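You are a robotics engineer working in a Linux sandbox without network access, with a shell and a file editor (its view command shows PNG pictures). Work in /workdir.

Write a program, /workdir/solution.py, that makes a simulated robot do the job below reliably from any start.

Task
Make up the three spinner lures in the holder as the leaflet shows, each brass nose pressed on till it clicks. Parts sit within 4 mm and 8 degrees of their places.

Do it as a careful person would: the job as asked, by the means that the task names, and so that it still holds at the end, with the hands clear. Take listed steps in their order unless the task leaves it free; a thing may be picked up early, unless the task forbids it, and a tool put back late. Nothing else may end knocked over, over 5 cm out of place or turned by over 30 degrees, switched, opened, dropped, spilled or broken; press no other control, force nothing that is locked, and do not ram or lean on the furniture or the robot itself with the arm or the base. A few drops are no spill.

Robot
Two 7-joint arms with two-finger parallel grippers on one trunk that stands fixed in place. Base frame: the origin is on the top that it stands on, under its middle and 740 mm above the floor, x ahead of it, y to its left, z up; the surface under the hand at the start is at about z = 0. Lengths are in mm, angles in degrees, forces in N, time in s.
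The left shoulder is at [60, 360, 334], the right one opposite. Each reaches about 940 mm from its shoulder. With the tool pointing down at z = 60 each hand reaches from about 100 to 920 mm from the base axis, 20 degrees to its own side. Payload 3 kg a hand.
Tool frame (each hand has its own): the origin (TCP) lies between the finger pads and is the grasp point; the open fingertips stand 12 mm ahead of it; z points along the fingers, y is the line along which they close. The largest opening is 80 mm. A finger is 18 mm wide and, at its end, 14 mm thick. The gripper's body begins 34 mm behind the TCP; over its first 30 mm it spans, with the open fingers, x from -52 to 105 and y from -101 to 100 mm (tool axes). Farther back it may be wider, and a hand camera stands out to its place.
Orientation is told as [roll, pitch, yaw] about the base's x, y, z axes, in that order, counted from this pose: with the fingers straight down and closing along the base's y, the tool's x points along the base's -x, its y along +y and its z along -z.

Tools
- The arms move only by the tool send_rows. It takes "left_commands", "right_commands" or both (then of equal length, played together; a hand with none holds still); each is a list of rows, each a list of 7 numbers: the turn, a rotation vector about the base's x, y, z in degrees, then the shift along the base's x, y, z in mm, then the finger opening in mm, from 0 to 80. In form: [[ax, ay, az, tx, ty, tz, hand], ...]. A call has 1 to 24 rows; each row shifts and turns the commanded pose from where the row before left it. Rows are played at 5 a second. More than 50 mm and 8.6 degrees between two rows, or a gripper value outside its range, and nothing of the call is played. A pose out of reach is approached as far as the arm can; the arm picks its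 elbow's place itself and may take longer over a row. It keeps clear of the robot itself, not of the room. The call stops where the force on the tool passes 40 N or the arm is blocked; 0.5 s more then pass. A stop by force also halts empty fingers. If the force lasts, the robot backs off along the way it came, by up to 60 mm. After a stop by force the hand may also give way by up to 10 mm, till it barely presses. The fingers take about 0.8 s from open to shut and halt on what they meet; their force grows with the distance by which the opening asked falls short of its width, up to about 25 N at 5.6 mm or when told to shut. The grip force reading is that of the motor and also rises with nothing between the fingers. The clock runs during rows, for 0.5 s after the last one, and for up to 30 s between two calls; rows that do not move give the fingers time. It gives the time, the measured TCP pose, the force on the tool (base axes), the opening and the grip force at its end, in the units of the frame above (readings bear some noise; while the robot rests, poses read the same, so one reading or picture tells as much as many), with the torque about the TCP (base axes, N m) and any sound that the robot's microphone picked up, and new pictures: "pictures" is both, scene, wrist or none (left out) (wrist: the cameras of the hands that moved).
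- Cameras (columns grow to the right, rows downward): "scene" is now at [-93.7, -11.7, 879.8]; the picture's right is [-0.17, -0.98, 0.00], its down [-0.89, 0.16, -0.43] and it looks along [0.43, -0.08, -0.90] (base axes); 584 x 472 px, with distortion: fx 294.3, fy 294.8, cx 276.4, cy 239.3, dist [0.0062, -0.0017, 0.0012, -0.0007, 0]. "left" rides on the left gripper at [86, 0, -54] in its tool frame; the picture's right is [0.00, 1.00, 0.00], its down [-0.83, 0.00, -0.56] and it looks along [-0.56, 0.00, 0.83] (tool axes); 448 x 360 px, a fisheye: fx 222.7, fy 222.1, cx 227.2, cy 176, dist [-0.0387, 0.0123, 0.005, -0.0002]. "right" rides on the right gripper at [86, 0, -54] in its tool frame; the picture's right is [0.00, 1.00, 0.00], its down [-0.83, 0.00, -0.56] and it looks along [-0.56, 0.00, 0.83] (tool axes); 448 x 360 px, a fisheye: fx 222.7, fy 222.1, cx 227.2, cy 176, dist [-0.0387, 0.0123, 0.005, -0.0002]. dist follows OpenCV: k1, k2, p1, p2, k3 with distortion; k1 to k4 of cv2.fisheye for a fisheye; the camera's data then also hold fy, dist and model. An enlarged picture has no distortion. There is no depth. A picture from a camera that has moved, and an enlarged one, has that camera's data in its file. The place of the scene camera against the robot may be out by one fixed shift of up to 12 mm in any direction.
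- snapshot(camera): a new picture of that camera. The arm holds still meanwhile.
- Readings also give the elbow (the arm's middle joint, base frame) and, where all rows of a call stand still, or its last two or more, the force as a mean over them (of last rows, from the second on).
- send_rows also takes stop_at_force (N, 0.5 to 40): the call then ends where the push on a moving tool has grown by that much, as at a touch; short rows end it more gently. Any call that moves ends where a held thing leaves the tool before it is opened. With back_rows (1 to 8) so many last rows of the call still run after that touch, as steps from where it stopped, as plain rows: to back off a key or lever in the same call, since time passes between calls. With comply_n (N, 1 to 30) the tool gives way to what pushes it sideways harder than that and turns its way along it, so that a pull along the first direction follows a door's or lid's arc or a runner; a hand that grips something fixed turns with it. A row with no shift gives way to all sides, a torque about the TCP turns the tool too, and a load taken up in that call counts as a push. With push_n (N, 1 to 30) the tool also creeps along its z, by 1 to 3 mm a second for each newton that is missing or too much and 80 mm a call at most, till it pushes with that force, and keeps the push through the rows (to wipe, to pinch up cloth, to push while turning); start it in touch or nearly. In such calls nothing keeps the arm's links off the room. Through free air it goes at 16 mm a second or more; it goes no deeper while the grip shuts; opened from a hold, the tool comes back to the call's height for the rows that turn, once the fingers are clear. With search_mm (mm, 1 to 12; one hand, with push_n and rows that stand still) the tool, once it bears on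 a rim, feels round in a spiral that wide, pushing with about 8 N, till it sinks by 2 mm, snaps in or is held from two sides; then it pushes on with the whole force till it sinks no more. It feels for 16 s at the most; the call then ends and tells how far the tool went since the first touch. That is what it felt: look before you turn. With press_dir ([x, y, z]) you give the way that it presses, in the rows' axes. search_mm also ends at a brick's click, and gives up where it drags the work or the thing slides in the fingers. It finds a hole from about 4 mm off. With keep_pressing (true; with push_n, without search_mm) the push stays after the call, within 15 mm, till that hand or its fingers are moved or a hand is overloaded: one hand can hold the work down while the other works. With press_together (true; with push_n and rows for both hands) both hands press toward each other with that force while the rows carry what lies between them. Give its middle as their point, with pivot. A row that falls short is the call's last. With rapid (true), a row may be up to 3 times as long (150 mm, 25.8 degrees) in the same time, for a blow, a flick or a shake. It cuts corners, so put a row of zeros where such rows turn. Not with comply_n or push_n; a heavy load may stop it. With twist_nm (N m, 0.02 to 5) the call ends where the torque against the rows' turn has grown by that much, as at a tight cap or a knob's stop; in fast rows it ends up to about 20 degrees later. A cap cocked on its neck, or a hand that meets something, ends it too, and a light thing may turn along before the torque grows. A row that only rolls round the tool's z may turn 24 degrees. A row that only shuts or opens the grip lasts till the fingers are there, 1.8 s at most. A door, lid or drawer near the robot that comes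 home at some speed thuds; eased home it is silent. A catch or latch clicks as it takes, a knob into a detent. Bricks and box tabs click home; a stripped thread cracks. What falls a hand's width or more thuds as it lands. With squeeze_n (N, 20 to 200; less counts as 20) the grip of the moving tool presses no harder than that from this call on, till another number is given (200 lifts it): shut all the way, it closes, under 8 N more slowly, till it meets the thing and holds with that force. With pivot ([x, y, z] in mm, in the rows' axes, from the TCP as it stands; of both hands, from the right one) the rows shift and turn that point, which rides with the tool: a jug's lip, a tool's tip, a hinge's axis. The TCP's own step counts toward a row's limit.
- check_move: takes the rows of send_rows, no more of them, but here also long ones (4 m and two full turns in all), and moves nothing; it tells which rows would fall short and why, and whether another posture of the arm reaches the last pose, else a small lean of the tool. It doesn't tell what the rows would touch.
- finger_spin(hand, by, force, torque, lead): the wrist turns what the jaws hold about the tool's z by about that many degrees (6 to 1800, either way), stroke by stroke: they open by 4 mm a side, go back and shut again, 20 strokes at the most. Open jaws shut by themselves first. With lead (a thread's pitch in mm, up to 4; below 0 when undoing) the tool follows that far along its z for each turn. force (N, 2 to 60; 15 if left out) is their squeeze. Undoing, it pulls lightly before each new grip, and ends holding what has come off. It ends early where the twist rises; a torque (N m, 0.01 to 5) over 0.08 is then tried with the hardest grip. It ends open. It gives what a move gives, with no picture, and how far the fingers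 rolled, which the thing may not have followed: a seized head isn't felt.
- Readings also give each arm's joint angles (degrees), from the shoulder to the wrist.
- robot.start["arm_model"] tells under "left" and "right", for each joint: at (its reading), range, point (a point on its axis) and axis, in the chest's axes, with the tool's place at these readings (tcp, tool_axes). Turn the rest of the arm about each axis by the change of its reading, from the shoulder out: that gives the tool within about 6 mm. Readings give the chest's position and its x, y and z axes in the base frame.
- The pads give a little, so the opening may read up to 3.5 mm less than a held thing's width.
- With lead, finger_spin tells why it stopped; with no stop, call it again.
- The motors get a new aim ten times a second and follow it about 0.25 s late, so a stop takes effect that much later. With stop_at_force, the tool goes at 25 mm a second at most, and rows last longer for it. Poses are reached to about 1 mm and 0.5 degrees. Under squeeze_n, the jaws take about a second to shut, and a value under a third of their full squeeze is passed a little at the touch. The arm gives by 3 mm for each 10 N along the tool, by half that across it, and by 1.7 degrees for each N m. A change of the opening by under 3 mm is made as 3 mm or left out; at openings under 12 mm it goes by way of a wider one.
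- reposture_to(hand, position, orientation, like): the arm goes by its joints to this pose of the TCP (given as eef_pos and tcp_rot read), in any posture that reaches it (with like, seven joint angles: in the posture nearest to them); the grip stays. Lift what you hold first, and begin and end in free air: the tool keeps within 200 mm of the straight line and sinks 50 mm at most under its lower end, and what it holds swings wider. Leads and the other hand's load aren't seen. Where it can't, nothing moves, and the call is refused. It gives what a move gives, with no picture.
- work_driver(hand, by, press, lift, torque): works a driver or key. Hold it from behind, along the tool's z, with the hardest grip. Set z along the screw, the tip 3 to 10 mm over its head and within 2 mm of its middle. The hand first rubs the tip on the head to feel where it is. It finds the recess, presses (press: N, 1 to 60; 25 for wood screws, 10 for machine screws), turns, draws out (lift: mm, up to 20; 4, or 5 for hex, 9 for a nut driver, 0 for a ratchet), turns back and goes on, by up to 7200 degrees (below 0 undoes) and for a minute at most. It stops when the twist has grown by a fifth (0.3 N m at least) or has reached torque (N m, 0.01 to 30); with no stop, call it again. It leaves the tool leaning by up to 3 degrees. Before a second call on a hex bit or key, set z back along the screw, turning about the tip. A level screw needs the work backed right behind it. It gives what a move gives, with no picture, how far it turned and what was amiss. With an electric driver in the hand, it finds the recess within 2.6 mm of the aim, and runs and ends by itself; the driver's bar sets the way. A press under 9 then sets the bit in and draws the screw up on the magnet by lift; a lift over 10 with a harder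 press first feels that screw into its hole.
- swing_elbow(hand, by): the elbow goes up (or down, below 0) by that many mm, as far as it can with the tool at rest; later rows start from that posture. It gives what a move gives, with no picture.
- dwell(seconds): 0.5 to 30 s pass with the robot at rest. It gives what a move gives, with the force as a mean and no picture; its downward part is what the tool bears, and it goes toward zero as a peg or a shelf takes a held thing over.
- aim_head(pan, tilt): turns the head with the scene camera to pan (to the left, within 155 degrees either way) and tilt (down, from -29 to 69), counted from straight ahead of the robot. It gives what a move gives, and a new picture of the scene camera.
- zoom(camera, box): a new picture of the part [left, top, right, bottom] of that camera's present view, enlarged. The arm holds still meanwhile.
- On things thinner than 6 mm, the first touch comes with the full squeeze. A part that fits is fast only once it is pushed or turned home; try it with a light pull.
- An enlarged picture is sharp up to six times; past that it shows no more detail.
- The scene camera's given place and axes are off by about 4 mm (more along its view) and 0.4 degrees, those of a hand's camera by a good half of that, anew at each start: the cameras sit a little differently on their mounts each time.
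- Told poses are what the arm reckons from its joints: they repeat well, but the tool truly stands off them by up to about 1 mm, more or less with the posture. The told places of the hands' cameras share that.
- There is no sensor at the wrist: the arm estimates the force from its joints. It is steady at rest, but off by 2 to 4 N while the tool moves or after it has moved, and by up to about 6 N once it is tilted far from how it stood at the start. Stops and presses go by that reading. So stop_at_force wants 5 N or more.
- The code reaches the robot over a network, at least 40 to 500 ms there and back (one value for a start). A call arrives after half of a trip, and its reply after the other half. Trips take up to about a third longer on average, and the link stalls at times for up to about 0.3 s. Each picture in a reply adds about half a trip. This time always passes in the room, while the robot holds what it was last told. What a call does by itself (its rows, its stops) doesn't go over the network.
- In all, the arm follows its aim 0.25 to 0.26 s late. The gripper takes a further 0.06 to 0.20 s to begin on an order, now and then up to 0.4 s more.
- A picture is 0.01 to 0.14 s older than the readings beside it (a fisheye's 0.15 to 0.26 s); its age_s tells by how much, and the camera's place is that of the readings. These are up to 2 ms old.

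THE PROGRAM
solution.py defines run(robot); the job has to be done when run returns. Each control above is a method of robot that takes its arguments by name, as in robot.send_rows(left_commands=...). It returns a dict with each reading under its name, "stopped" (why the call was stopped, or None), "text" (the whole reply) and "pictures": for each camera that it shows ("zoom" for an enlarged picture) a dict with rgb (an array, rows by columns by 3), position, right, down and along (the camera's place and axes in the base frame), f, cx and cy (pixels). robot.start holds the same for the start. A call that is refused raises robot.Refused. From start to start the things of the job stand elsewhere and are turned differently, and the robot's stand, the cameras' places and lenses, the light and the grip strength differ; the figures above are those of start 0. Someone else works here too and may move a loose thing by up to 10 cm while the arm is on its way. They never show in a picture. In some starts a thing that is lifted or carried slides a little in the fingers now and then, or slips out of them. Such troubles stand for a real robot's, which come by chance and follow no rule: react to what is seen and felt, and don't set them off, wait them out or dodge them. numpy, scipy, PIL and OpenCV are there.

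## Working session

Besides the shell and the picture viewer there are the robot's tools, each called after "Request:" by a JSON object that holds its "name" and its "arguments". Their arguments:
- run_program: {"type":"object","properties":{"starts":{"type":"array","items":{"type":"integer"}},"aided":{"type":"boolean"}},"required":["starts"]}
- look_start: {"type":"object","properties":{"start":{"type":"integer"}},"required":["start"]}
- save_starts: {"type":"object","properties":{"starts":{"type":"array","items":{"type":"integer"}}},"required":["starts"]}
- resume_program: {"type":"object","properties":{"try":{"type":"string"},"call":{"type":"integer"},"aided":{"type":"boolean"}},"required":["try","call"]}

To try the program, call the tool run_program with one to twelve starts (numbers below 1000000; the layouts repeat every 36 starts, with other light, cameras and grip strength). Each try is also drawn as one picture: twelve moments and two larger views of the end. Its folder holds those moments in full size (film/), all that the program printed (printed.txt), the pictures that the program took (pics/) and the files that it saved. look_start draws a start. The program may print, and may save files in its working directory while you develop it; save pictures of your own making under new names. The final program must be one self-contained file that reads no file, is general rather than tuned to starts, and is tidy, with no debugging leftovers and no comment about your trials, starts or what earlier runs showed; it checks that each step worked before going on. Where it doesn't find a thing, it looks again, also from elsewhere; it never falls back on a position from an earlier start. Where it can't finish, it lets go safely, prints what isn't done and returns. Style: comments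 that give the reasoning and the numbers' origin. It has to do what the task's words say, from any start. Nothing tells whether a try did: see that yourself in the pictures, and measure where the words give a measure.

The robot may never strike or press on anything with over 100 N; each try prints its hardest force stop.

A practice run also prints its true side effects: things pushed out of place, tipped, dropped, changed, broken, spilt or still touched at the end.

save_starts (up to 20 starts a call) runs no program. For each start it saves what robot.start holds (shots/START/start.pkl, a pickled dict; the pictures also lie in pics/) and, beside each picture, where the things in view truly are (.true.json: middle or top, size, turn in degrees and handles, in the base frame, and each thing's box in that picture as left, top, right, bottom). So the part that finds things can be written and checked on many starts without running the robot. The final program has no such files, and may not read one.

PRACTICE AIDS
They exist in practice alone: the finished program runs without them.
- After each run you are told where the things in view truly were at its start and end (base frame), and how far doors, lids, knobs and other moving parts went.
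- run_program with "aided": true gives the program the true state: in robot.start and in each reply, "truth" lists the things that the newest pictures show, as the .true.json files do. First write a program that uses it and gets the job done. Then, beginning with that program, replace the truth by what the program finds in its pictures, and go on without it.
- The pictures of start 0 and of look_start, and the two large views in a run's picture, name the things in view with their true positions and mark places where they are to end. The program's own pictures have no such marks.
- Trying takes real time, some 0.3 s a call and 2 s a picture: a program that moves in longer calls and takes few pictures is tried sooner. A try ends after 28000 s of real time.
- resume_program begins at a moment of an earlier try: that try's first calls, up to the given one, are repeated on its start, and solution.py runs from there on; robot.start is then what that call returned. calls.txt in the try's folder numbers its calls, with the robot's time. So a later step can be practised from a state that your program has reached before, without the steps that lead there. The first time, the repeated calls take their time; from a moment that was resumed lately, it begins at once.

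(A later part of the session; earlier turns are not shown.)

```bash
cd /workdir; wc -l src/*.py; cat src/a_head.py src/b_geom.py src/c_room.py
```

```text
    29 src/a_head.py
    93 src/b_geom.py
    97 src/c_room.py
   269 src/d_arm.py
   231 src/e_fit.py
    63 src/f_things.py
   194 src/g_bench.py
   129 src/h_know.py
   283 src/i_scout.py
   217 src/j_plan.py
   432 src/k_job.py
  2037 total
"""Make up the three spinner lures in the holder, as the leaflet shows.

The head camera maps the bench. The hand cameras, set right on the holder's holes, then measure
each part by fitting its outline in two views. Every grip is planned against the map, for whichever
arm reaches it better, and every step is checked by feel, sight or sound before the next begins.

Lengths are in mm, angles in degrees, forces in N; places are in the robot's base frame.
"""
import heapq
import itertools
from dataclasses import dataclass, field, replace
from functools import cached_property

import cv2
import numpy as np
from scipy.optimize import least_squares, linear_sum_assignment
from scipy.spatial.transform import Rotation

UP = np.array([0.0, 0.0, 1.0])


class Setback(Exception):
    """A step did not work out. The caller looks again and tries anew."""


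class Lost(Setback):
    """A part was searched for everywhere in vain."""


# ---------------------------------------------------------------------------------------------
# Geometry and pictures
# ---------------------------------------------------------------------------------------------

FINGERS_DOWN = np.diag([-1.0, 1.0, -1.0])  # the tool's axes at roll = pitch = yaw = 0


def unit(v):
    return v / np.maximum(np.linalg.norm(v, axis=-1, keepdims=True), 1e-9)


def heading(yaw):
    return np.array([np.cos(np.radians(yaw)), np.sin(np.radians(yaw)), 0.0])


def yaw_of(v):
    return np.degrees(np.arctan2(v[1], v[0]))


def level_distance(a, b):
    return np.hypot(a[0] - b[0], a[1] - b[1])


def at_height(place, z):
    return np.array([place[0], place[1], z], float)


def turn(rotation_vector):
    return cv2.Rodrigues(np.radians(np.array(rotation_vector, float)))[0]


def turn_between(old, new):
    """The rotation vector that takes the old axes to the new ones."""
    rotation = new @ np.swapaxes(old, -1, -2)
    skew = (rotation - np.swapaxes(rotation, -1, -2))[..., [2, 0, 1], [1, 2, 0]]
    angle = np.arctan2(np.linalg.norm(skew, axis=-1), np.einsum("...ii", rotation) - 1)
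    return unit(skew) * np.degrees(angle)[..., None]


def tool_axes(yaw, tilt=0.0):
    """Fingers closing level. A tilt above 0 leans the hand toward `yaw` and raises its camera."""
    return turn(yaw * UP) @ turn([0.0, tilt, 0.0]) @ FINGERS_DOWN


class Picture:
    """A picture with its camera's place (`eye`) and axes (columns: right, down, along)."""

    def __init__(self, data):
        self.rgb = np.ascontiguousarray(data["rgb"])
        self.eye = np.array(data["position"], float)
        self.axes = np.array([data["right"], data["down"], data["along"]], float).T
        self.focal = np.array([data["f"], data.get("fy", data["f"])], float)
        self.centre = np.array([data["cx"], data["cy"]], float)
        self.fisheye = data.get("model") == "fisheye"
        self.edge_maps = {}

    def corrected(self, error):
        """The same picture from a camera shifted by error[:3] and turned by error[3:] (own axes)."""
        other = object.__new__(Picture)
        other.__dict__.update(self.__dict__)
        other.eye = self.eye + self.axes @ error[:3]
        other.axes = self.axes @ turn(error[3:])
        return other

    def project(self, points):
        """Pixels of the points. All measuring is done in enlarged pictures, which have no
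        distortion; whole ones only serve to aim these, so their few pixels of it are left out."""
        local = (points - self.eye) @ self.axes
        if self.fisheye:
            off_axis = np.linalg.norm(local[..., :2], axis=-1, keepdims=True)
            return self.centre + self.focal * unit(local[..., :2]) * np.arctan2(off_axis, local[..., 2:])
        return self.centre + self.focal * local[..., :2] / np.maximum(local[..., 2:], 1e-6)

    def pixels_per_mm(self, place):
        return self.focal[0] / ((place - self.eye) @ self.axes[:, 2])

    def sample(self, points):
        """Colours at a 2-D array of points, and which of these lie in the picture."""
        pixels = self.project(points).astype(np.float32)
        size = np.array(self.rgb.shape[1::-1])
        inside = ((pixels >= 1) & (pixels <= size - 2)).all(axis=-1)
        return cv2.remap(self.rgb, pixels[..., 0], pixels[..., 1], cv2.INTER_LINEAR), inside

    def box_round(self, place, reach):
        """The box to enlarge so as to see all that lies within `reach` of the place."""
        corners = self.project(place + reach * np.vstack([self.axes.T[:2], -self.axes.T[:2]]))
        size = np.array(self.rgb.shape[1::-1], float) - 1
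        # Past six times an enlargement shows no more detail.
        half = np.clip(np.ptp(corners, axis=0).max() / 2, size.max() / 14, size.min() / 2)
        middle = np.clip(self.project(place), half, size - half)
        return [float(v) for v in (*(middle - half), *(middle + half))]


# ---------------------------------------------------------------------------------------------
# What the hands must keep clear of
# ---------------------------------------------------------------------------------------------

ROOMY = 15.0  # more clearance than this is no better
TIGHT = 1.5   # less than this counts as a collision


def block(place, yaw, length, width, top, rounding=0.0):
    """An obstacle: an upright prism on a rectangle, grown all round by `rounding`."""
    return tuple(map(float, (*place[:2], *heading(yaw)[:2], length / 2, width / 2, rounding, top)))


def post(place, radius, top):
    return block(place, 0, 0, 0, top, radius)


def grown(obstacle, wider, taller):
    return (*obstacle[:-2], obstacle[-2] + wider, obstacle[-1] + taller)


def beside(obstacle, points):
    """Level distance of the points from an obstacle's outline, below 0 inside it."""
    x, y, cos, sin, half_length, half_width, rounding, _ = obstacle
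    dx, dy = points[..., 0] - x, points[..., 1] - y
    along, across = np.abs(dx * cos + dy * sin) - half_length, np.abs(dy * cos - dx * sin) - half_width
    outside = np.hypot(np.maximum(along, 0), np.maximum(across, 0))
    return outside + np.minimum(np.maximum(along, across), 0) - rounding


def clearance(obstacles, points, radii):
    """Least level gap between each set of balls (sets, balls, 3) and the obstacles.

    Heights are known far better than outlines, so whatever a ball passes over by more than the
    arm's 1.2 mm of error does not count. Nothing overhangs: a pose that is clear can always be
    reached and left straight up and down.
    """
    if len(points) == 0:
        return np.zeros(0)
    radii = np.broadcast_to(radii, points.shape[1])
    underside = points[..., 2] - radii - 1.2
    lowest = underside.min(axis=1)
    gaps = np.where(lowest < 0, -ROOMY, ROOMY)
    middles = points[:, ::7].mean(axis=1)
    spreads = (level_distance(points.T, middles.T[:, None]).T + radii).max(axis=1)
    for obstacle in obstacles:
        near = np.flatnonzero((gaps >= 0) & (lowest < obstacle[-1]) & (beside(obstacle, middles) < spreads + gaps))
        if len(near):
            sets, balls = np.nonzero(underside[near] < obstacle[-1])
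            found = beside(obstacle, points[near[sets], balls]) - radii[balls]
            gaps[near] = np.minimum(gaps[near], np.minimum.reduceat(found, np.searchsorted(sets, range(len(near)))))
    return gaps


def covered_by(obstacles, place):
    """A test for points near the place that the obstacles hide from a camera."""
    near = [obstacle for obstacle in obstacles if beside(obstacle, place) < 130]

    def hidden(points, eye):
        rays = points[:, None] + np.arange(1.5, 110, 3)[:, None] * unit(eye - points)[:, None]
        blocked = np.zeros(len(points), bool)
        for obstacle in near:
            blocked |= ((beside(obstacle, rays) < 0) & (rays[..., 2] < obstacle[-1])).any(axis=1)
        return blocked

    return hidden


def box_skin(x, y, z, spacing, radius):
    """Balls (x, y, z, radius) on the faces of a box."""
    ticks = [np.linspace(low, high, int(np.ceil(abs(high - low) / spacing)) + 1) for low, high in (x, y, z)]
    grid = np.stack(np.meshgrid(*ticks), axis=-1).reshape(-1, 3)
    on_face = ((grid == [x[0], y[0], z[0]]) | (grid == [x[1], y[1], z[1]])).any(axis=1)
    return np.c_[grid[on_face], np.full(on_face.sum(), radius)]


# The hand in the tool frame, from its data sheet and pictures of it. A finger is given from its
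# pad's face outward: the tip, and the shank that flares toward the palm.
FINGER = np.vstack([box_skin((-9, 9), (0, 14), (-6, 12), 4.5, 0), box_skin((-10, 10), (4, 20), (-16, -7), 7, 1),
                    box_skin((-10, 10), (6, 27), (-34, -17), 9, 2)])
HAND = np.vstack([box_skin((-32, 32), (-101, 101), (-46, -34), 11, 4),      # palm
                  box_skin((-52, 32), (-101, 101), (-100, -46), 18, 4),     # its back, with the camera's clamp
                  box_skin((32, 96), (-45, 45), (-60, -47), 13, 4),         # camera
                  box_skin((32, 112), (-45, 45), (-100, -64), 18, 4),
                  [(0, 0, -z, 52) for z in range(130, 260, 30)]])           # flange and last joint


def hand_balls(places, axes, openings, load=()):
    """The balls of the hand and its `load` at each of several tool poses, and their radii."""
    balls = np.vstack([FINGER, FINGER * [1, -1, 1, 1], HAND, *load]).astype(np.float32)
    points = np.float32(places)[:, None] + balls[:, :3] @ np.swapaxes(np.float32(axes), 1, 2)
    outward = (np.reshape(openings, (-1, 1)) / 2 * axes[:, :, 1])[:, None]
    points[:, :len(FINGER)] += outward
    points[:, len(FINGER):2 * len(FINGER)] -= outward
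    return points, balls[:, 3]
```

```bash
cd /workdir; cat src/d_arm.py
```

```text
# ---------------------------------------------------------------------------------------------
# The arms
# ---------------------------------------------------------------------------------------------

# The most that each joint turns in one call. Short stretches pin the robot's own path to the checked one.
STRIDE = np.array([35, 30, 40, 35, 70, 60, 110])


class Kinematics:
    """An arm's joints, from the robot's own model. All methods work on many postures at once."""

    def __init__(self, start, side):
        model = start["arm_model"][side]
        chest, origin = np.array(start["chest axes"]).T, np.array(start["chest position"])
        self.at, self.limits = np.array(model["at"]), np.array(model["range"])
        self.points = np.array(model["point"]) @ chest.T + origin
        self.axes = unit(np.array(model["axis"]) @ chest.T)
        self.tcp = chest @ model["tcp"] + origin
        self.tool = chest @ np.array(model["tool_axes"]).T
        self.crosses = [np.cross(np.eye(3), axis) for axis in self.axes]

    def forward(self, postures):
        """Tool places and axes, and a point on each joint's axis with that axis."""
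        rotation, shift = np.tile(np.eye(3), (len(postures), 1, 1)), np.zeros((len(postures), 3))
        points, axes = [], []
        for point, axis, cross, angle in zip(self.points, self.axes, self.crosses, np.radians(postures - self.at).T):
            points.append(rotation @ point + shift)
            axes.append(rotation @ axis)
            angle = angle[:, None, None]
            rotation = rotation @ (np.eye(3) + np.sin(angle) * cross + (1 - np.cos(angle)) * (cross @ cross))
            shift = points[-1] - rotation @ point
        return rotation @ self.tcp + shift, rotation @ self.tool, np.stack(points, 1), np.stack(axes, 1)

    def margins(self, postures):
        return np.minimum(postures - self.limits[:, 0], self.limits[:, 1] - postures)

    def refine(self, places, axes, postures):
        """Postures for the tool poses, from first guesses, and their strain (inf: out of reach).

        Damped least squares. The spare freedom keeps the joints off their limits and the elbow
        upright, for there the robot's own solver follows straight rows without swinging it.
        """
        postures, lever, steps = np.array(postures, float), 300.0, 28
        for step in range(steps):
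            place, tool, points, joint_axes = self.forward(postures)
            error = np.c_[places - place, lever * np.radians(turn_between(tool, axes))]
            miss = np.linalg.norm(error, axis=1)
            error *= (130 / np.maximum(miss, 130))[:, None]
            jacobian = np.concatenate([np.cross(joint_axes, place[:, None] - points), lever * joint_axes], axis=2)
            inverse = jacobian @ np.linalg.inv(np.swapaxes(jacobian, 1, 2) @ jacobian + 25 * np.eye(6))
            ease = 0.4 * np.sign(self.limits.mean(axis=1) - postures) * np.maximum(20 - self.margins(postures), 0)
            ease[:, 2:4] = postures[:, 2:4] * [-0.2, 0]
            ease *= step < steps - 5
            error -= np.radians(np.einsum("nj,njk->nk", ease, jacobian))
            postures += np.degrees(np.einsum("njk,nk->nj", inverse, error)) + ease
            postures = np.clip(postures, *self.limits.T)
        margins = self.margins(postures)
        strain = np.maximum(20 - margins, 0).sum(axis=1) + np.abs(postures) @ [0, 0, 0.3, 0, 0.04, 0, 0]
        # Straight rows need reach to spare. The elbow is stretched at 27 degrees, and 55 leave 20 mm;
        # the wrist is stretched at 0.
        strain += np.maximum(75 - postures[:, 3], 0) + np.maximum(20 - postures[:, 5], 0)
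        return postures, np.where((miss < 0.5) & (margins.min(axis=1) > 4) & (postures[:, 3] > 55), strain, np.inf)

    def solve(self, places, axes):
        """The least strained posture for each tool pose, and its strain."""
        places, axes, rolls = np.asarray(places), np.asarray(axes), (-160, -45, 70)
        guesses = np.repeat([[[0.0, 15, 0, 120, 0, 45, roll]] for roll in rolls], len(places), axis=1)
        guesses[..., 0] = self.axes[0, 2] * yaw_of((places - self.points[0]).T)
        postures, strain = self.refine(np.vstack([places] * len(rolls)), np.vstack([axes] * len(rolls)),
                                       guesses.reshape(-1, 7))
        best = strain.reshape(len(rolls), -1).argmin(axis=0) * len(places) + np.arange(len(places))
        return postures[best], strain[best]

    def link_balls(self, postures):
        """Balls for the wrist and the outer half of the forearm, and their radii."""
        _, _, points, axes = self.forward(postures)
        elbow, wrist, pitch_axis = points[:, 3], points[:, 5], axes[:, 5]
        balls = [wrist + 35 * pitch_axis, wrist - 35 * pitch_axis, 0.75 * wrist + 0.25 * elbow, (wrist + elbow) / 2]
        return np.stack(balls, axis=1).astype(np.float32), np.full(len(balls), 70, np.float32)


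@dataclass(eq=False)
class Pose:
    """A tool pose for an arm. `posture` holds the tool `rise` above it."""
    arm: "Arm"
    place: np.ndarray
    axes: np.ndarray
    rise: float
    posture: np.ndarray
    room: float  # the hand's clearance
    cost: float

    @property
    def price(self):
        """The cost, and more where a posture much like this one has gone wrong before."""
        return self.cost + sum(80 * np.exp(-np.sum((self.posture - bad) ** 2) / 25 ** 2) for bad in self.arm.shunned)

    def shun(self):
        self.arm.shunned.append(self.posture)


class Arm:
    """One arm with its hand and camera. It follows the commanded pose, as rows are relative to it."""

    def __init__(self, robot, side, home, hub):
        """`home` is the posture it is parked in, `hub` a place where the hand is free to turn."""
        self.robot, self.side, self.home, self.hub = robot, side, np.array(home, float), hub
        self.joints = Kinematics(robot.start, side)
        self.base, self.home_place = self.joints.points[0], self.joints.forward(self.home[None])[0][0]
        self.heard, self.shunned = [], []
        self.read(robot.start)
        self.aim, self.aim_axes, self.opening = self.place, self.axes, min(self.gap, 80.0)
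        data = robot.start["pictures"].get(side) or robot.snapshot(camera=side)["pictures"][side]
        self.camera = Picture(data)
        self.mount = self.axes.T @ (self.camera.eye - self.place), self.axes.T @ self.camera.axes
        self.camera_error = np.zeros(6)

    def read(self, reply):
        side = self.side
        self.place = np.array(reply[f"{side}_eef_pos"], float)
        self.axes = Rotation.from_euler("xyz", reply[f"{side}_tcp_rot"], degrees=True).as_matrix() @ FINGERS_DOWN
        self.posture = np.array(reply[f"{side}_joint angles"], float)
        self.force = np.array(reply[f"{side}_contact_force"], float)
        self.gap = reply[f"{side}_finger_gap"]
        self.stopped = reply.get("stopped")
        if reply.get("heard"):
            self.heard.append(str(reply["heard"]))

    def rows(self, rows, **options):
        self.read(self.robot.send_rows(**{f"{self.side}_commands": np.asarray(rows, float).tolist()}, **options))

    def move(self, place, axes=None, step=30.0, touch=None, loaded=False):
        """Go straight to a pose and let the arm settle. False if a touch of `touch` N came first.

        A `loaded` arm is pressing on something, so it is not expected to arrive.
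        """
        place, axes = np.array(place, float), self.aim_axes if axes is None else axes
        shift, rotation = place - self.aim, turn_between(self.aim_axes, axes)
        count = int(max(np.linalg.norm(shift) / step, np.linalg.norm(rotation) / 8)) + 1
        rows = [[*rotation / count, *shift / count, self.opening]] * count + [[0] * 6 + [self.opening]] * 2
        for first in range(0, len(rows), 24):
            self.rows(rows[first:first + 24], **({"stop_at_force": touch} if touch else {}))
            if self.stopped:
                self.aim, self.aim_axes = self.place, self.axes
                if touch and "force" in self.stopped:
                    return False
                raise Setback(f"the {self.side} arm {self.stopped}")
        self.aim, self.aim_axes = place, axes
        astray = np.linalg.norm(self.place - place) > 3 or np.linalg.norm(turn_between(self.axes, axes)) > 2.5
        if astray and not loaded:
            self.aim, self.aim_axes = self.place, self.axes
            raise Setback(f"the {self.side} arm fell short")
        return True

    def trim(self, place):
        """Take up the half millimetre by which friction in the joints leaves the tool off its aim."""
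        for _ in range(2):
            if level_distance(self.place, place) > 0.25 or abs(self.place[2] - place[2]) > 0.5:
                self.move(self.aim + place - self.place)

    def set_fingers(self, opening):
        self.opening = float(min(opening, 80))
        self.rows([[0] * 6 + [self.opening]] * 3)

    def rate(self, obstacles, places, axes, opening, rise=0.0, shifts=((0, 0, 0),)):
        """A Pose for each of the tool poses, to be come down on from `rise` above it.

        The cost grows with strain and tightness. It is inf where the arm cannot go, or the hand is
        not clear at each of the `shifts`, which are given in its own axes.
        """
        places, axes = np.reshape(places, (-1, 3)), np.reshape(axes, (-1, 3, 3))
        opening, rise = np.broadcast_to(opening, len(places)), np.broadcast_to(rise, len(places))
        postures, cost = np.zeros((len(places), 7)), np.full(len(places), np.inf)
        room = np.full(len(places), ROOMY)
        for shift in shifts:
            free = room >= TIGHT
            balls = hand_balls((places + axes @ shift)[free], axes[free], opening[free])
            room[free] = np.minimum(room[free], clearance(obstacles, *balls))
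        free = room >= TIGHT
        if free.any():
            low, strain = self.joints.solve(places[free], axes[free])
            postures[free], strain_above = self.joints.refine((places + np.outer(rise, UP))[free], axes[free], low)
            least = np.minimum(room[free], clearance(obstacles, *self.joints.link_balls(low)))
            cost[free] = np.where(least >= TIGHT, np.maximum(strain, strain_above) + 100 / np.maximum(least, TIGHT), np.inf)
        return [Pose(self, *values) for values in zip(places, axes, rise, postures, room, cost)]

    def stopovers(self, ends):
        """Postures to go by between two: above each end, on from there to the hub, and drawn up high."""
        places, axes, _, _ = self.joints.forward(ends)
        raised = [places + lift * UP for lift in (50, 130, 230)]
        targets = raised + [raised[1] + share * (self.hub - raised[1]) for share in (0.2, 0.5, 1)]
        postures, strain = self.joints.refine(np.vstack(targets), *(np.concatenate([v] * len(targets)) for v in (axes, ends)))
        return [*postures[np.isfinite(strain)], *(np.array([end[0], -15, 0, 115, 0, 80, end[6]]) for end in ends)]

    def route(self, obstacles, goal, load, barred):
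        """The shortest clear way to a posture by the stopovers (A*), as a list of postures."""
        def balls(postures):
            hand = hand_balls(*self.joints.forward(postures)[:2], self.gap, load)
            return [np.concatenate(pair, axis=axis) for pair, axis in zip(zip(hand, self.joints.link_balls(postures)), (1, 0))]

        def length(a, b):
            return np.linalg.norm((b - a) / STRIDE)

        # Keep 8 mm over and beside everything, or what the ends of the way leave of that.
        ends, things = np.array([self.posture, goal]), []
        at_ends = balls(ends)
        for thing in [*obstacles, post(self.base, 2000, 0)]:
            room = clearance([grown(thing, 0, 8)], *at_ends).min()
            things.append(grown(thing, 7, 8) if room >= 8 else grown(thing, min(clearance([thing], *at_ends).min(), 8) - 1, 0))

        def clear(a, b):
            return (not any(length(a, c) + length(b, d) < 0.3 for c, d in barred)
                    and clearance(things, *balls(np.linspace(a, b, int(np.abs(b - a).max() / 2) + 4))).min() >= 0)

        stops, queue, reached = [*ends, *self.stopovers(ends)], [(0, 0, [0])], set()
        while queue:
            _, gone, path = heapq.heappop(queue)
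            if path[-1] in reached or len(path) > 1 and not clear(stops[path[-2]], stops[path[-1]]):
                continue
            if path[-1] == 1:
                return [stops[index] for index in path]
            reached.add(path[-1])
            for index, stop in enumerate(stops):
                further = gone + length(stops[path[-1]], stop) + 0.5
                heapq.heappush(queue, (further + length(stop, goal), further, path + [index]))
        raise Setback(f"no clear way for the {self.side} arm")

    def travel(self, obstacles, goal, load=()):
        """Go by the joints to the posture `goal`, over or round the obstacles.

        `load` holds balls (x, y, z, radius) in the tool frame that stand for a carried thing.
        """
        barred = []  # stretches that the robot has refused, as it keeps clear of itself
        for _ in range(3):
            route = self.route(obstacles, goal, load, barred)
            try:
                for a, b in zip(route, route[1:]):
                    for posture in np.linspace(a, b, int(np.ceil((np.abs(b - a) / STRIDE).max())) + 1)[1:]:
                        self.reposture(posture)
                return
            except self.robot.Refused:
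                barred += [(a, b), (self.posture, b)]
        raise Setback(f"the {self.side} arm refuses the way")

    def reposture(self, posture):
        (place,), (axes,), _, _ = self.joints.forward(posture[None])
        angles = Rotation.from_matrix(axes @ FINGERS_DOWN).as_euler("xyz", degrees=True)
        self.read(self.robot.reposture_to(hand=self.side, position=place.tolist(), orientation=angles.tolist(),
                                          like=posture.tolist()))
        if self.stopped or np.linalg.norm(self.place - place) > 3:
            self.aim, self.aim_axes = self.place, self.axes
            raise Setback(f"the {self.side} arm {self.stopped or 'fell short'}")
        self.aim, self.aim_axes = place, axes

    def look(self, place, reach):
        """An enlarged picture of what lies within `reach` of the place."""
        self.camera.eye, self.camera.axes = self.place + self.axes @ self.mount[0], self.axes @ self.mount[1]
        reply = self.robot.zoom(camera=self.side, box=self.camera.corrected(self.camera_error).box_round(place, reach))
        return Picture(reply["pictures"]["zoom"]).corrected(self.camera_error)

    def look_twice(self, place, reach, spread):
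        """Two such pictures, from `spread` to either side of the present pose."""
        middle, pictures = self.aim, []
        for side in (-spread, spread):
            self.move(middle + side * self.aim_axes[:, 1])
            pictures.append(self.look(place, reach))
        return pictures
```

```bash
cd /workdir; cat src/e_fit.py src/f_things.py
```

```text
# ---------------------------------------------------------------------------------------------
# Measuring things by their outlines
# ---------------------------------------------------------------------------------------------

def circle(radius, height, middle=(0, 0), sides=36):
    angles = np.linspace(0, 2 * np.pi, sides + 1)
    return np.c_[middle[0] + radius * np.cos(angles), middle[1] + radius * np.sin(angles), np.full(sides + 1, height)]


def lathed(*profile):
    """Points on a solid of revolution, from pairs of height and radius."""
    return np.vstack([circle(radius, height) for height, radius in profile])


def cuboid(length, width, height):
    return np.array(list(itertools.product((-length / 2, length / 2), (-width / 2, width / 2), (0, height))), float)


@dataclass(eq=False)
class Shape:
    """A thing's form in its own frame: z along its bore, from the middle of its underside."""
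    name: str
    solids: list                              # point sets; the outline of each one's hull shows
    rims: list = field(default_factory=list)  # (closed line, normal of the face it lies on)
    spacing: float = 0.7                      # of the points taken along the outline

    def __post_init__(self):
        self.points = np.vstack(self.solids or [line for line, _ in self.rims])
        core = self.solids[0] if self.solids else self.points
        self.middle = (core.min(axis=0) + core.max(axis=0)) / 2

    def edges(self, place, axes, picture, hidden=None):
        """Points on the edges that the camera sees of the thing, and the edges' directions."""
        lines, hulls = [], []
        for solid in self.solids:
            points = place + solid @ axes.T
            pixels = picture.project(points).astype(np.float32)
            corners = cv2.convexHull(pixels, returnPoints=False)[:, 0]
            lines.append(points[np.r_[corners, corners[0]]])
            hulls.append((pixels[corners], np.linalg.norm(points.mean(axis=0) - picture.eye)))
        for line, normal in self.rims:
            points = place + line @ axes.T
            if (axes @ normal) @ unit(picture.eye - points[0]) > 0.12:
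                lines.append(points)
        points, tangents = [], []
        for index, line in enumerate(lines):
            steps = np.diff(line, axis=0)
            sight = unit(line[0] - picture.eye)
            length = np.r_[0, np.cumsum(np.linalg.norm(np.cross(steps, sight), axis=1) + 1e-9)]
            marks = np.arange(self.spacing / 2, length[-1], self.spacing)
            step = np.searchsorted(length, marks) - 1
            dots = line[step] + steps[step] * ((marks - length[step]) / np.diff(length)[step])[:, None]
            shown = np.ones(len(dots), bool)
            if index < len(hulls):
                pixels = picture.project(dots)
                for hull, distance in hulls:
                    if distance < hulls[index][1]:
                        # A nearer solid covers what falls inside its outline.
                        sides, offsets = np.roll(hull, -1, axis=0) - hull, pixels[:, None] - hull
                        shown &= (sides[:, 0] * offsets[..., 1] - sides[:, 1] * offsets[..., 0] < 0).any(axis=1)
            points.append(dots[shown])
            tangents.append(unit(steps[step[shown]]))
        points, tangents = np.vstack(points), np.vstack(tangents)
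        pixels = picture.project(points)
        shown = ((pixels > 0) & (pixels < picture.rgb.shape[1::-1])).all(axis=1)
        if hidden:
            shown &= ~hidden(points, picture.eye)
        return points[shown], tangents[shown]


@dataclass(eq=False)
class Fit:
    """A shape at a pose, with the share of its edges that the pictures bear out."""
    shape: Shape
    place: np.ndarray
    axes: np.ndarray
    share: float = 0.0
    length: float = 0.0  # of the edges that ought to show
    mismatch: dict = None  # by colour: how far the thing looks from it

    @property
    def colour(self):
        return min(self.mismatch, key=self.mismatch.get)

    @property
    def evidence(self):
        # Clutter alone bears out about a third of any outline.
        return (self.share - 0.35) * self.length

    @property
    def middle(self):
        return self.place + self.axes @ self.shape.middle

    @property
    def points(self):
        return self.place + self.shape.points @ self.axes.T

    @property
    def tilt(self):
        return np.degrees(np.arccos(np.clip(self.axes[2, 2], -1, 1)))

    def turned(self, rotation_vector):
        """The same thing turned about its middle."""
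        axes = turn(rotation_vector) @ self.axes
        return replace(self, place=self.middle - axes @ self.shape.middle, axes=axes)

    def seen_from(self, place, axes):
        """The same thing told in the frame of a tool at that pose."""
        return replace(self, place=(self.place - place) @ axes, axes=axes.T @ self.axes)

    def carried(self, place, axes):
        """The reverse of seen_from."""
        return replace(self, place=place + axes @ self.place, axes=axes @ self.axes)


def edge_map(picture, blur):
    """Thinned edges as (cos, sin) of twice their direction, blurred; 1 on a clear edge."""
    maps = picture.edge_maps
    if "thin" not in maps:
        # On a log scale a black bead stands out as well as a white one.
        smooth = cv2.GaussianBlur(np.log(picture.rgb.astype(np.float32) + 20), (0, 0), 1.3)
        dx, dy = (cv2.Sobel(smooth, cv2.CV_32F, *order, scale=0.45) for order in ((1, 0), (0, 1)))
        doubled = np.dstack([(dx * dx - dy * dy).sum(axis=2), 2 * (dx * dy).sum(axis=2)])
        power = np.linalg.norm(doubled, axis=2)
        angle = np.arctan2(doubled[..., 1], doubled[..., 0]) / 2
        rows, columns = np.indices(power.shape, np.float32)
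        crest = np.ones(power.shape, bool)
        for way in (1, -1):
            crest &= power >= cv2.remap(power, columns + way * np.cos(angle), rows + way * np.sin(angle), cv2.INTER_LINEAR)
        # Steps of more than some 6 % count in full, the grain of the picture hardly at all.
        maps["thin"] = doubled * (crest / (power + 0.06 ** 2))[..., None]
    blur = round(max(blur, 0.8), 1)
    if blur not in maps:
        wide = cv2.GaussianBlur(maps["thin"], (0, 0), blur) * np.float32(blur * np.sqrt(2 * np.pi))
        maps[blur] = wide / np.maximum(np.linalg.norm(wide, axis=2, keepdims=True), 1)
    return maps[blur]


def edge_directions(picture, points, tangents):
    """What edge_map would hold at the points if the edges were there."""
    u, v = unit(picture.project(points + 0.1 * tangents) - picture.project(points)).T
    return np.stack([v * v - u * u, -2 * u * v], axis=-1)


def edges_across(picture, points, tangents, offsets):
    """Directions across the edges, and how well the picture shows each edge at the offsets."""
    across = unit(np.cross(points - picture.eye, tangents))
    pixels = picture.project(points[:, None] + offsets[:, None] * across[:, None]).astype(np.float32)
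    found = cv2.remap(edge_map(picture, 1.0), pixels[..., 0], pixels[..., 1], cv2.INTER_LINEAR)
    match = np.einsum("nok,nk->no", found, edge_directions(picture, points, tangents))
    # Only edges within some 25 degrees of the right direction count.
    return across, np.maximum(3 * match - 2 * np.linalg.norm(found, axis=2), 0)


def refine(start, pictures, shifts, turns, frame=np.eye(3), reach=1.2, hidden=None):
    """Slide a fit onto the edges in the pictures.

    `shifts` and `turns` tell how far it may be expected to lie off `start`, along and about the
    axes of `frame`; `reach` how far off an edge may be. `hidden` picks out points that are covered.
    """
    shape, middle, axes = start.shape, start.middle, start.axes
    # Unknowns: shift, turn, and a shift for each picture, as the arm's poses disagree a little.
    slack = [0.2 if len(pictures) > 1 else 0] * 3 * len(pictures)
    stiffness = 1 / np.maximum(np.r_[shifts, np.radians(turns), slack], 1e-4) ** 2
    change = np.zeros(len(stiffness))
    for scale in np.r_[np.geomspace(reach, 0.15, 11), 0.15, 0.15]:
        normal, pull, shown = np.diag(stiffness), -stiffness * change, []
        for index, picture in enumerate(pictures):
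            own = slice(6 + 3 * index, 9 + 3 * index)
            points, tangents = shape.edges(middle + change[own] - axes @ shape.middle, axes, picture, hidden)
            if len(points) == 0:
                continue
            pixel = 1 / picture.pixels_per_mm(middle)
            width = max(scale, 0.8 * pixel)
            offsets = np.arange(-int(2.5 * width / pixel + 1), int(2.5 * width / pixel + 1) + 1) * pixel
            across, found = edges_across(picture, points, tangents, offsets)
            found = found * np.exp(-0.5 * (offsets / width) ** 2)
            total = found.sum(axis=1)
            # Neighbouring points share their errors, hence the wide 3 * width.
            weight = total / (total + 0.7) / (3 * width) ** 2
            jacobian = np.zeros((len(points), len(change)))
            jacobian[:, :6], jacobian[:, own] = np.c_[across @ frame, np.cross(points - middle, across) @ frame], across
            normal += jacobian.T @ (jacobian * weight[:, None])
            pull += jacobian.T @ (weight * (found @ offsets) / (total + 1e-6))
            shown.append(found.max(axis=1))
        step = np.linalg.solve(normal, pull) * (1.5 if scale > 0.16 else 1)
        change += step
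        middle, axes = middle + frame @ step[:3], turn(np.degrees(frame @ step[3:6])) @ axes
    shown = np.concatenate(shown or [[0.0]])
    return replace(start, place=middle - axes @ shape.middle, axes=axes,
                   share=float(np.minimum(shown / 0.6, 1).mean()), length=len(shown) * shape.spacing)


def scan(guesses, pictures, shifts, blur=0.8, hidden=None):
    """Each guess moved by that one of the shifts at which its edges match best, best first."""
    results, views = [], []
    centre = guesses[0].middle
    for picture in pictures:
        per_mm = picture.pixels_per_mm(centre)
        shrink = min(1.0, 1.6 / (blur * per_mm))
        small = cv2.resize(edge_map(picture, blur * per_mm), None, fx=shrink, fy=shrink, interpolation=cv2.INTER_AREA)
        moves = np.round((picture.project(centre + shifts) - picture.project(centre)) * shrink).astype(int)
        views.append((picture, shrink, small, moves))
    for guess in guesses:
        scores, count = np.zeros(len(shifts)), 0
        for picture, shrink, small, moves in views:
            points, tangents = guess.shape.edges(guess.place, guess.axes, picture, hidden)
            if len(points) == 0:
                continue
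            pixels = np.round((picture.project(points) + 0.5) * shrink - 0.5).astype(int)
            corner = pixels.min(axis=0)
            template = np.zeros((*(np.ptp(pixels, axis=0) + 1)[::-1], 2), np.float32)
            np.add.at(template, tuple((pixels - corner).T[::-1]), edge_directions(picture, points, tangents))
            left, top = corner + moves.min(axis=0)
            size = np.ptp(moves, axis=0) + template.shape[1::-1]
            window = cv2.warpAffine(small, np.float32([[1, 0, -left], [0, 1, -top]]), tuple(map(int, size)), flags=cv2.INTER_NEAREST)
            scores += cv2.matchTemplate(window, template, cv2.TM_CCORR)[tuple((moves - moves.min(axis=0)).T[::-1])]
            count += len(points)
        best = scores.argmax()
        results.append(replace(guess, place=guess.place + shifts[best],
                               share=scores[best] / max(count, 1), length=count * guess.shape.spacing))
    return sorted(results, key=lambda fit: -fit.evidence)


def lattice(reach, step, heights=(0,)):
    """Shifts that cover a disc at each of the heights."""
    ticks = np.arange(-int(reach / step), int(reach / step) + 1) * step
    grid = np.stack(np.meshgrid(ticks, ticks, heights), axis=-1).reshape(-1, 3).astype(float)
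    return grid[np.hypot(grid[:, 0], grid[:, 1]) <= reach]


# ---------------------------------------------------------------------------------------------
# The things of the job. Their sizes were measured in close-up pictures of the hand cameras.
# ---------------------------------------------------------------------------------------------

def bore_rims(height):
    return [(circle(1.8, 0), -UP), (circle(1.8, height), UP)]


def bead(name, height, radii):
    half = list(zip(np.multiply([0, 0.07, 0.2, 0.5], height), radii))
    return Shape(name, [lathed(*half, *[(height - h, r) for h, r in half])], bore_rims(height))


def blade(way):
    outline, pitch = [(5, 2.6), (14, 4.8), (19.4, 4.0), (21.3, 1.9)], np.radians(36)
    return np.array([(way * along, way * side * half * np.cos(pitch) - way * skin * np.sin(pitch),
                      5 + side * half * np.sin(pitch) + skin * np.cos(pitch))
                     for along, half in outline for side in (-1, 1) for skin in (-0.4, 0.4)])


# A propeller's blades and a nose's eye lie along the x axis.
EYE = lathed((-0.4, 3.15), (0.4, 3.15))[:, [0, 2, 1]] + 23.7 * UP
BIG_BEAD = bead("big bead", 14, [5.45, 6.85, 7.5, 7.8])
SMALL_BEAD = bead("small bead", 11, [4.8, 5.5, 6.05, 6.4])
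PROPELLER = Shape("propeller", [lathed((0, 5), (0.4, 5.4), (9.6, 5.4), (10, 5)), blade(1), blade(-1)], bore_rims(10))
NOSE = Shape("nose", [lathed((0, 6.35), (14.1, 6.35), (18.1, 5.2), (20.8, 2.1)), EYE], [(circle(2.35, 0), -UP)])
BODY = Shape("body", [lathed((0, 6.4), (1, 6.9), (32, 6.9), (40, 5.2)), lathed((40, 1.05), (87.3, 1.05), (90, 0))])


def slab(name, length, width, height, rims=()):
    top = cuboid(length, width, height)[[1, 3, 7, 5, 1]]
    return Shape(name, [cuboid(length, width, height)], [(top, UP), *rims], spacing=2.0)


HOLDER_TOP, HOLE_PITCH, HOLE_RADIUS = 24.0, 60.0, 7.4
HOLE = Shape("hole", [], [(circle(HOLE_RADIUS, 0), UP)], spacing=1.0)
HOLES = Shape("holes", [], [(circle(HOLE_RADIUS, HOLDER_TOP, (k * HOLE_PITCH, 0)), UP) for k in (-1, 0, 1)], spacing=1.0)
HOLDER = slab("holder", 156, 48, HOLDER_TOP, HOLES.rims)
BOARD_TOP = 12.0
BOARD = slab("board", 184, 124, BOARD_TOP)
RACK = slab("rack", 160, 44, 18)
RACK_PITCH, RACK_FLOOR = 52.0, 4.0
LEVELS = np.array([0, RACK_FLOOR, BOARD_TOP, 18, HOLDER_TOP])  # of the tops that a part may rest on

# The leaflet, step by step: the part, the height at which its underside comes to sit, and its
# colour for the holes with the yellow, the green and the blue mark.
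MARKS = ("yellow", "green", "blue")
LEAFLET = [(BODY, 6.0, MARKS),
           (BIG_BEAD, 46.0, ("red", "orange", "pink")),
           (PROPELLER, 60.0, ("gold", "silver", "gold")),
           (SMALL_BEAD, 70.0, ("black", "white", "yellow")),
           (NOSE, 82.0, ("brass", "brass", "brass"))]
SEAT = {shape: seat for shape, seat, _ in LEAFLET}
PALETTE = {shape: colours for shape, _, colours in LEAFLET}
WIRE_TIP = SEAT[BODY] + 90

# Red, green and blue over the strongest of them, and that one over the surroundings'.
TINTS = {"red": (1, 0.33, 0.31, 1.3), "orange": (1, 0.53, 0.25, 1.3), "pink": (1, 0.61, 0.71, 1.3),
         "gold": (1, 0.75, 0.31, 1.3), "brass": (1, 0.75, 0.31, 1.3), "silver": (1, 0.98, 0.94, 1.3),
         "black": (1, 0.98, 0.97, 0.45), "white": (1, 0.97, 0.93, 1.3), "yellow": (1, 0.82, 0.25, 1.3),
         "green": (0.42, 1, 0.45, 1.3), "blue": (0.28, 0.48, 1, 1.3)}
```

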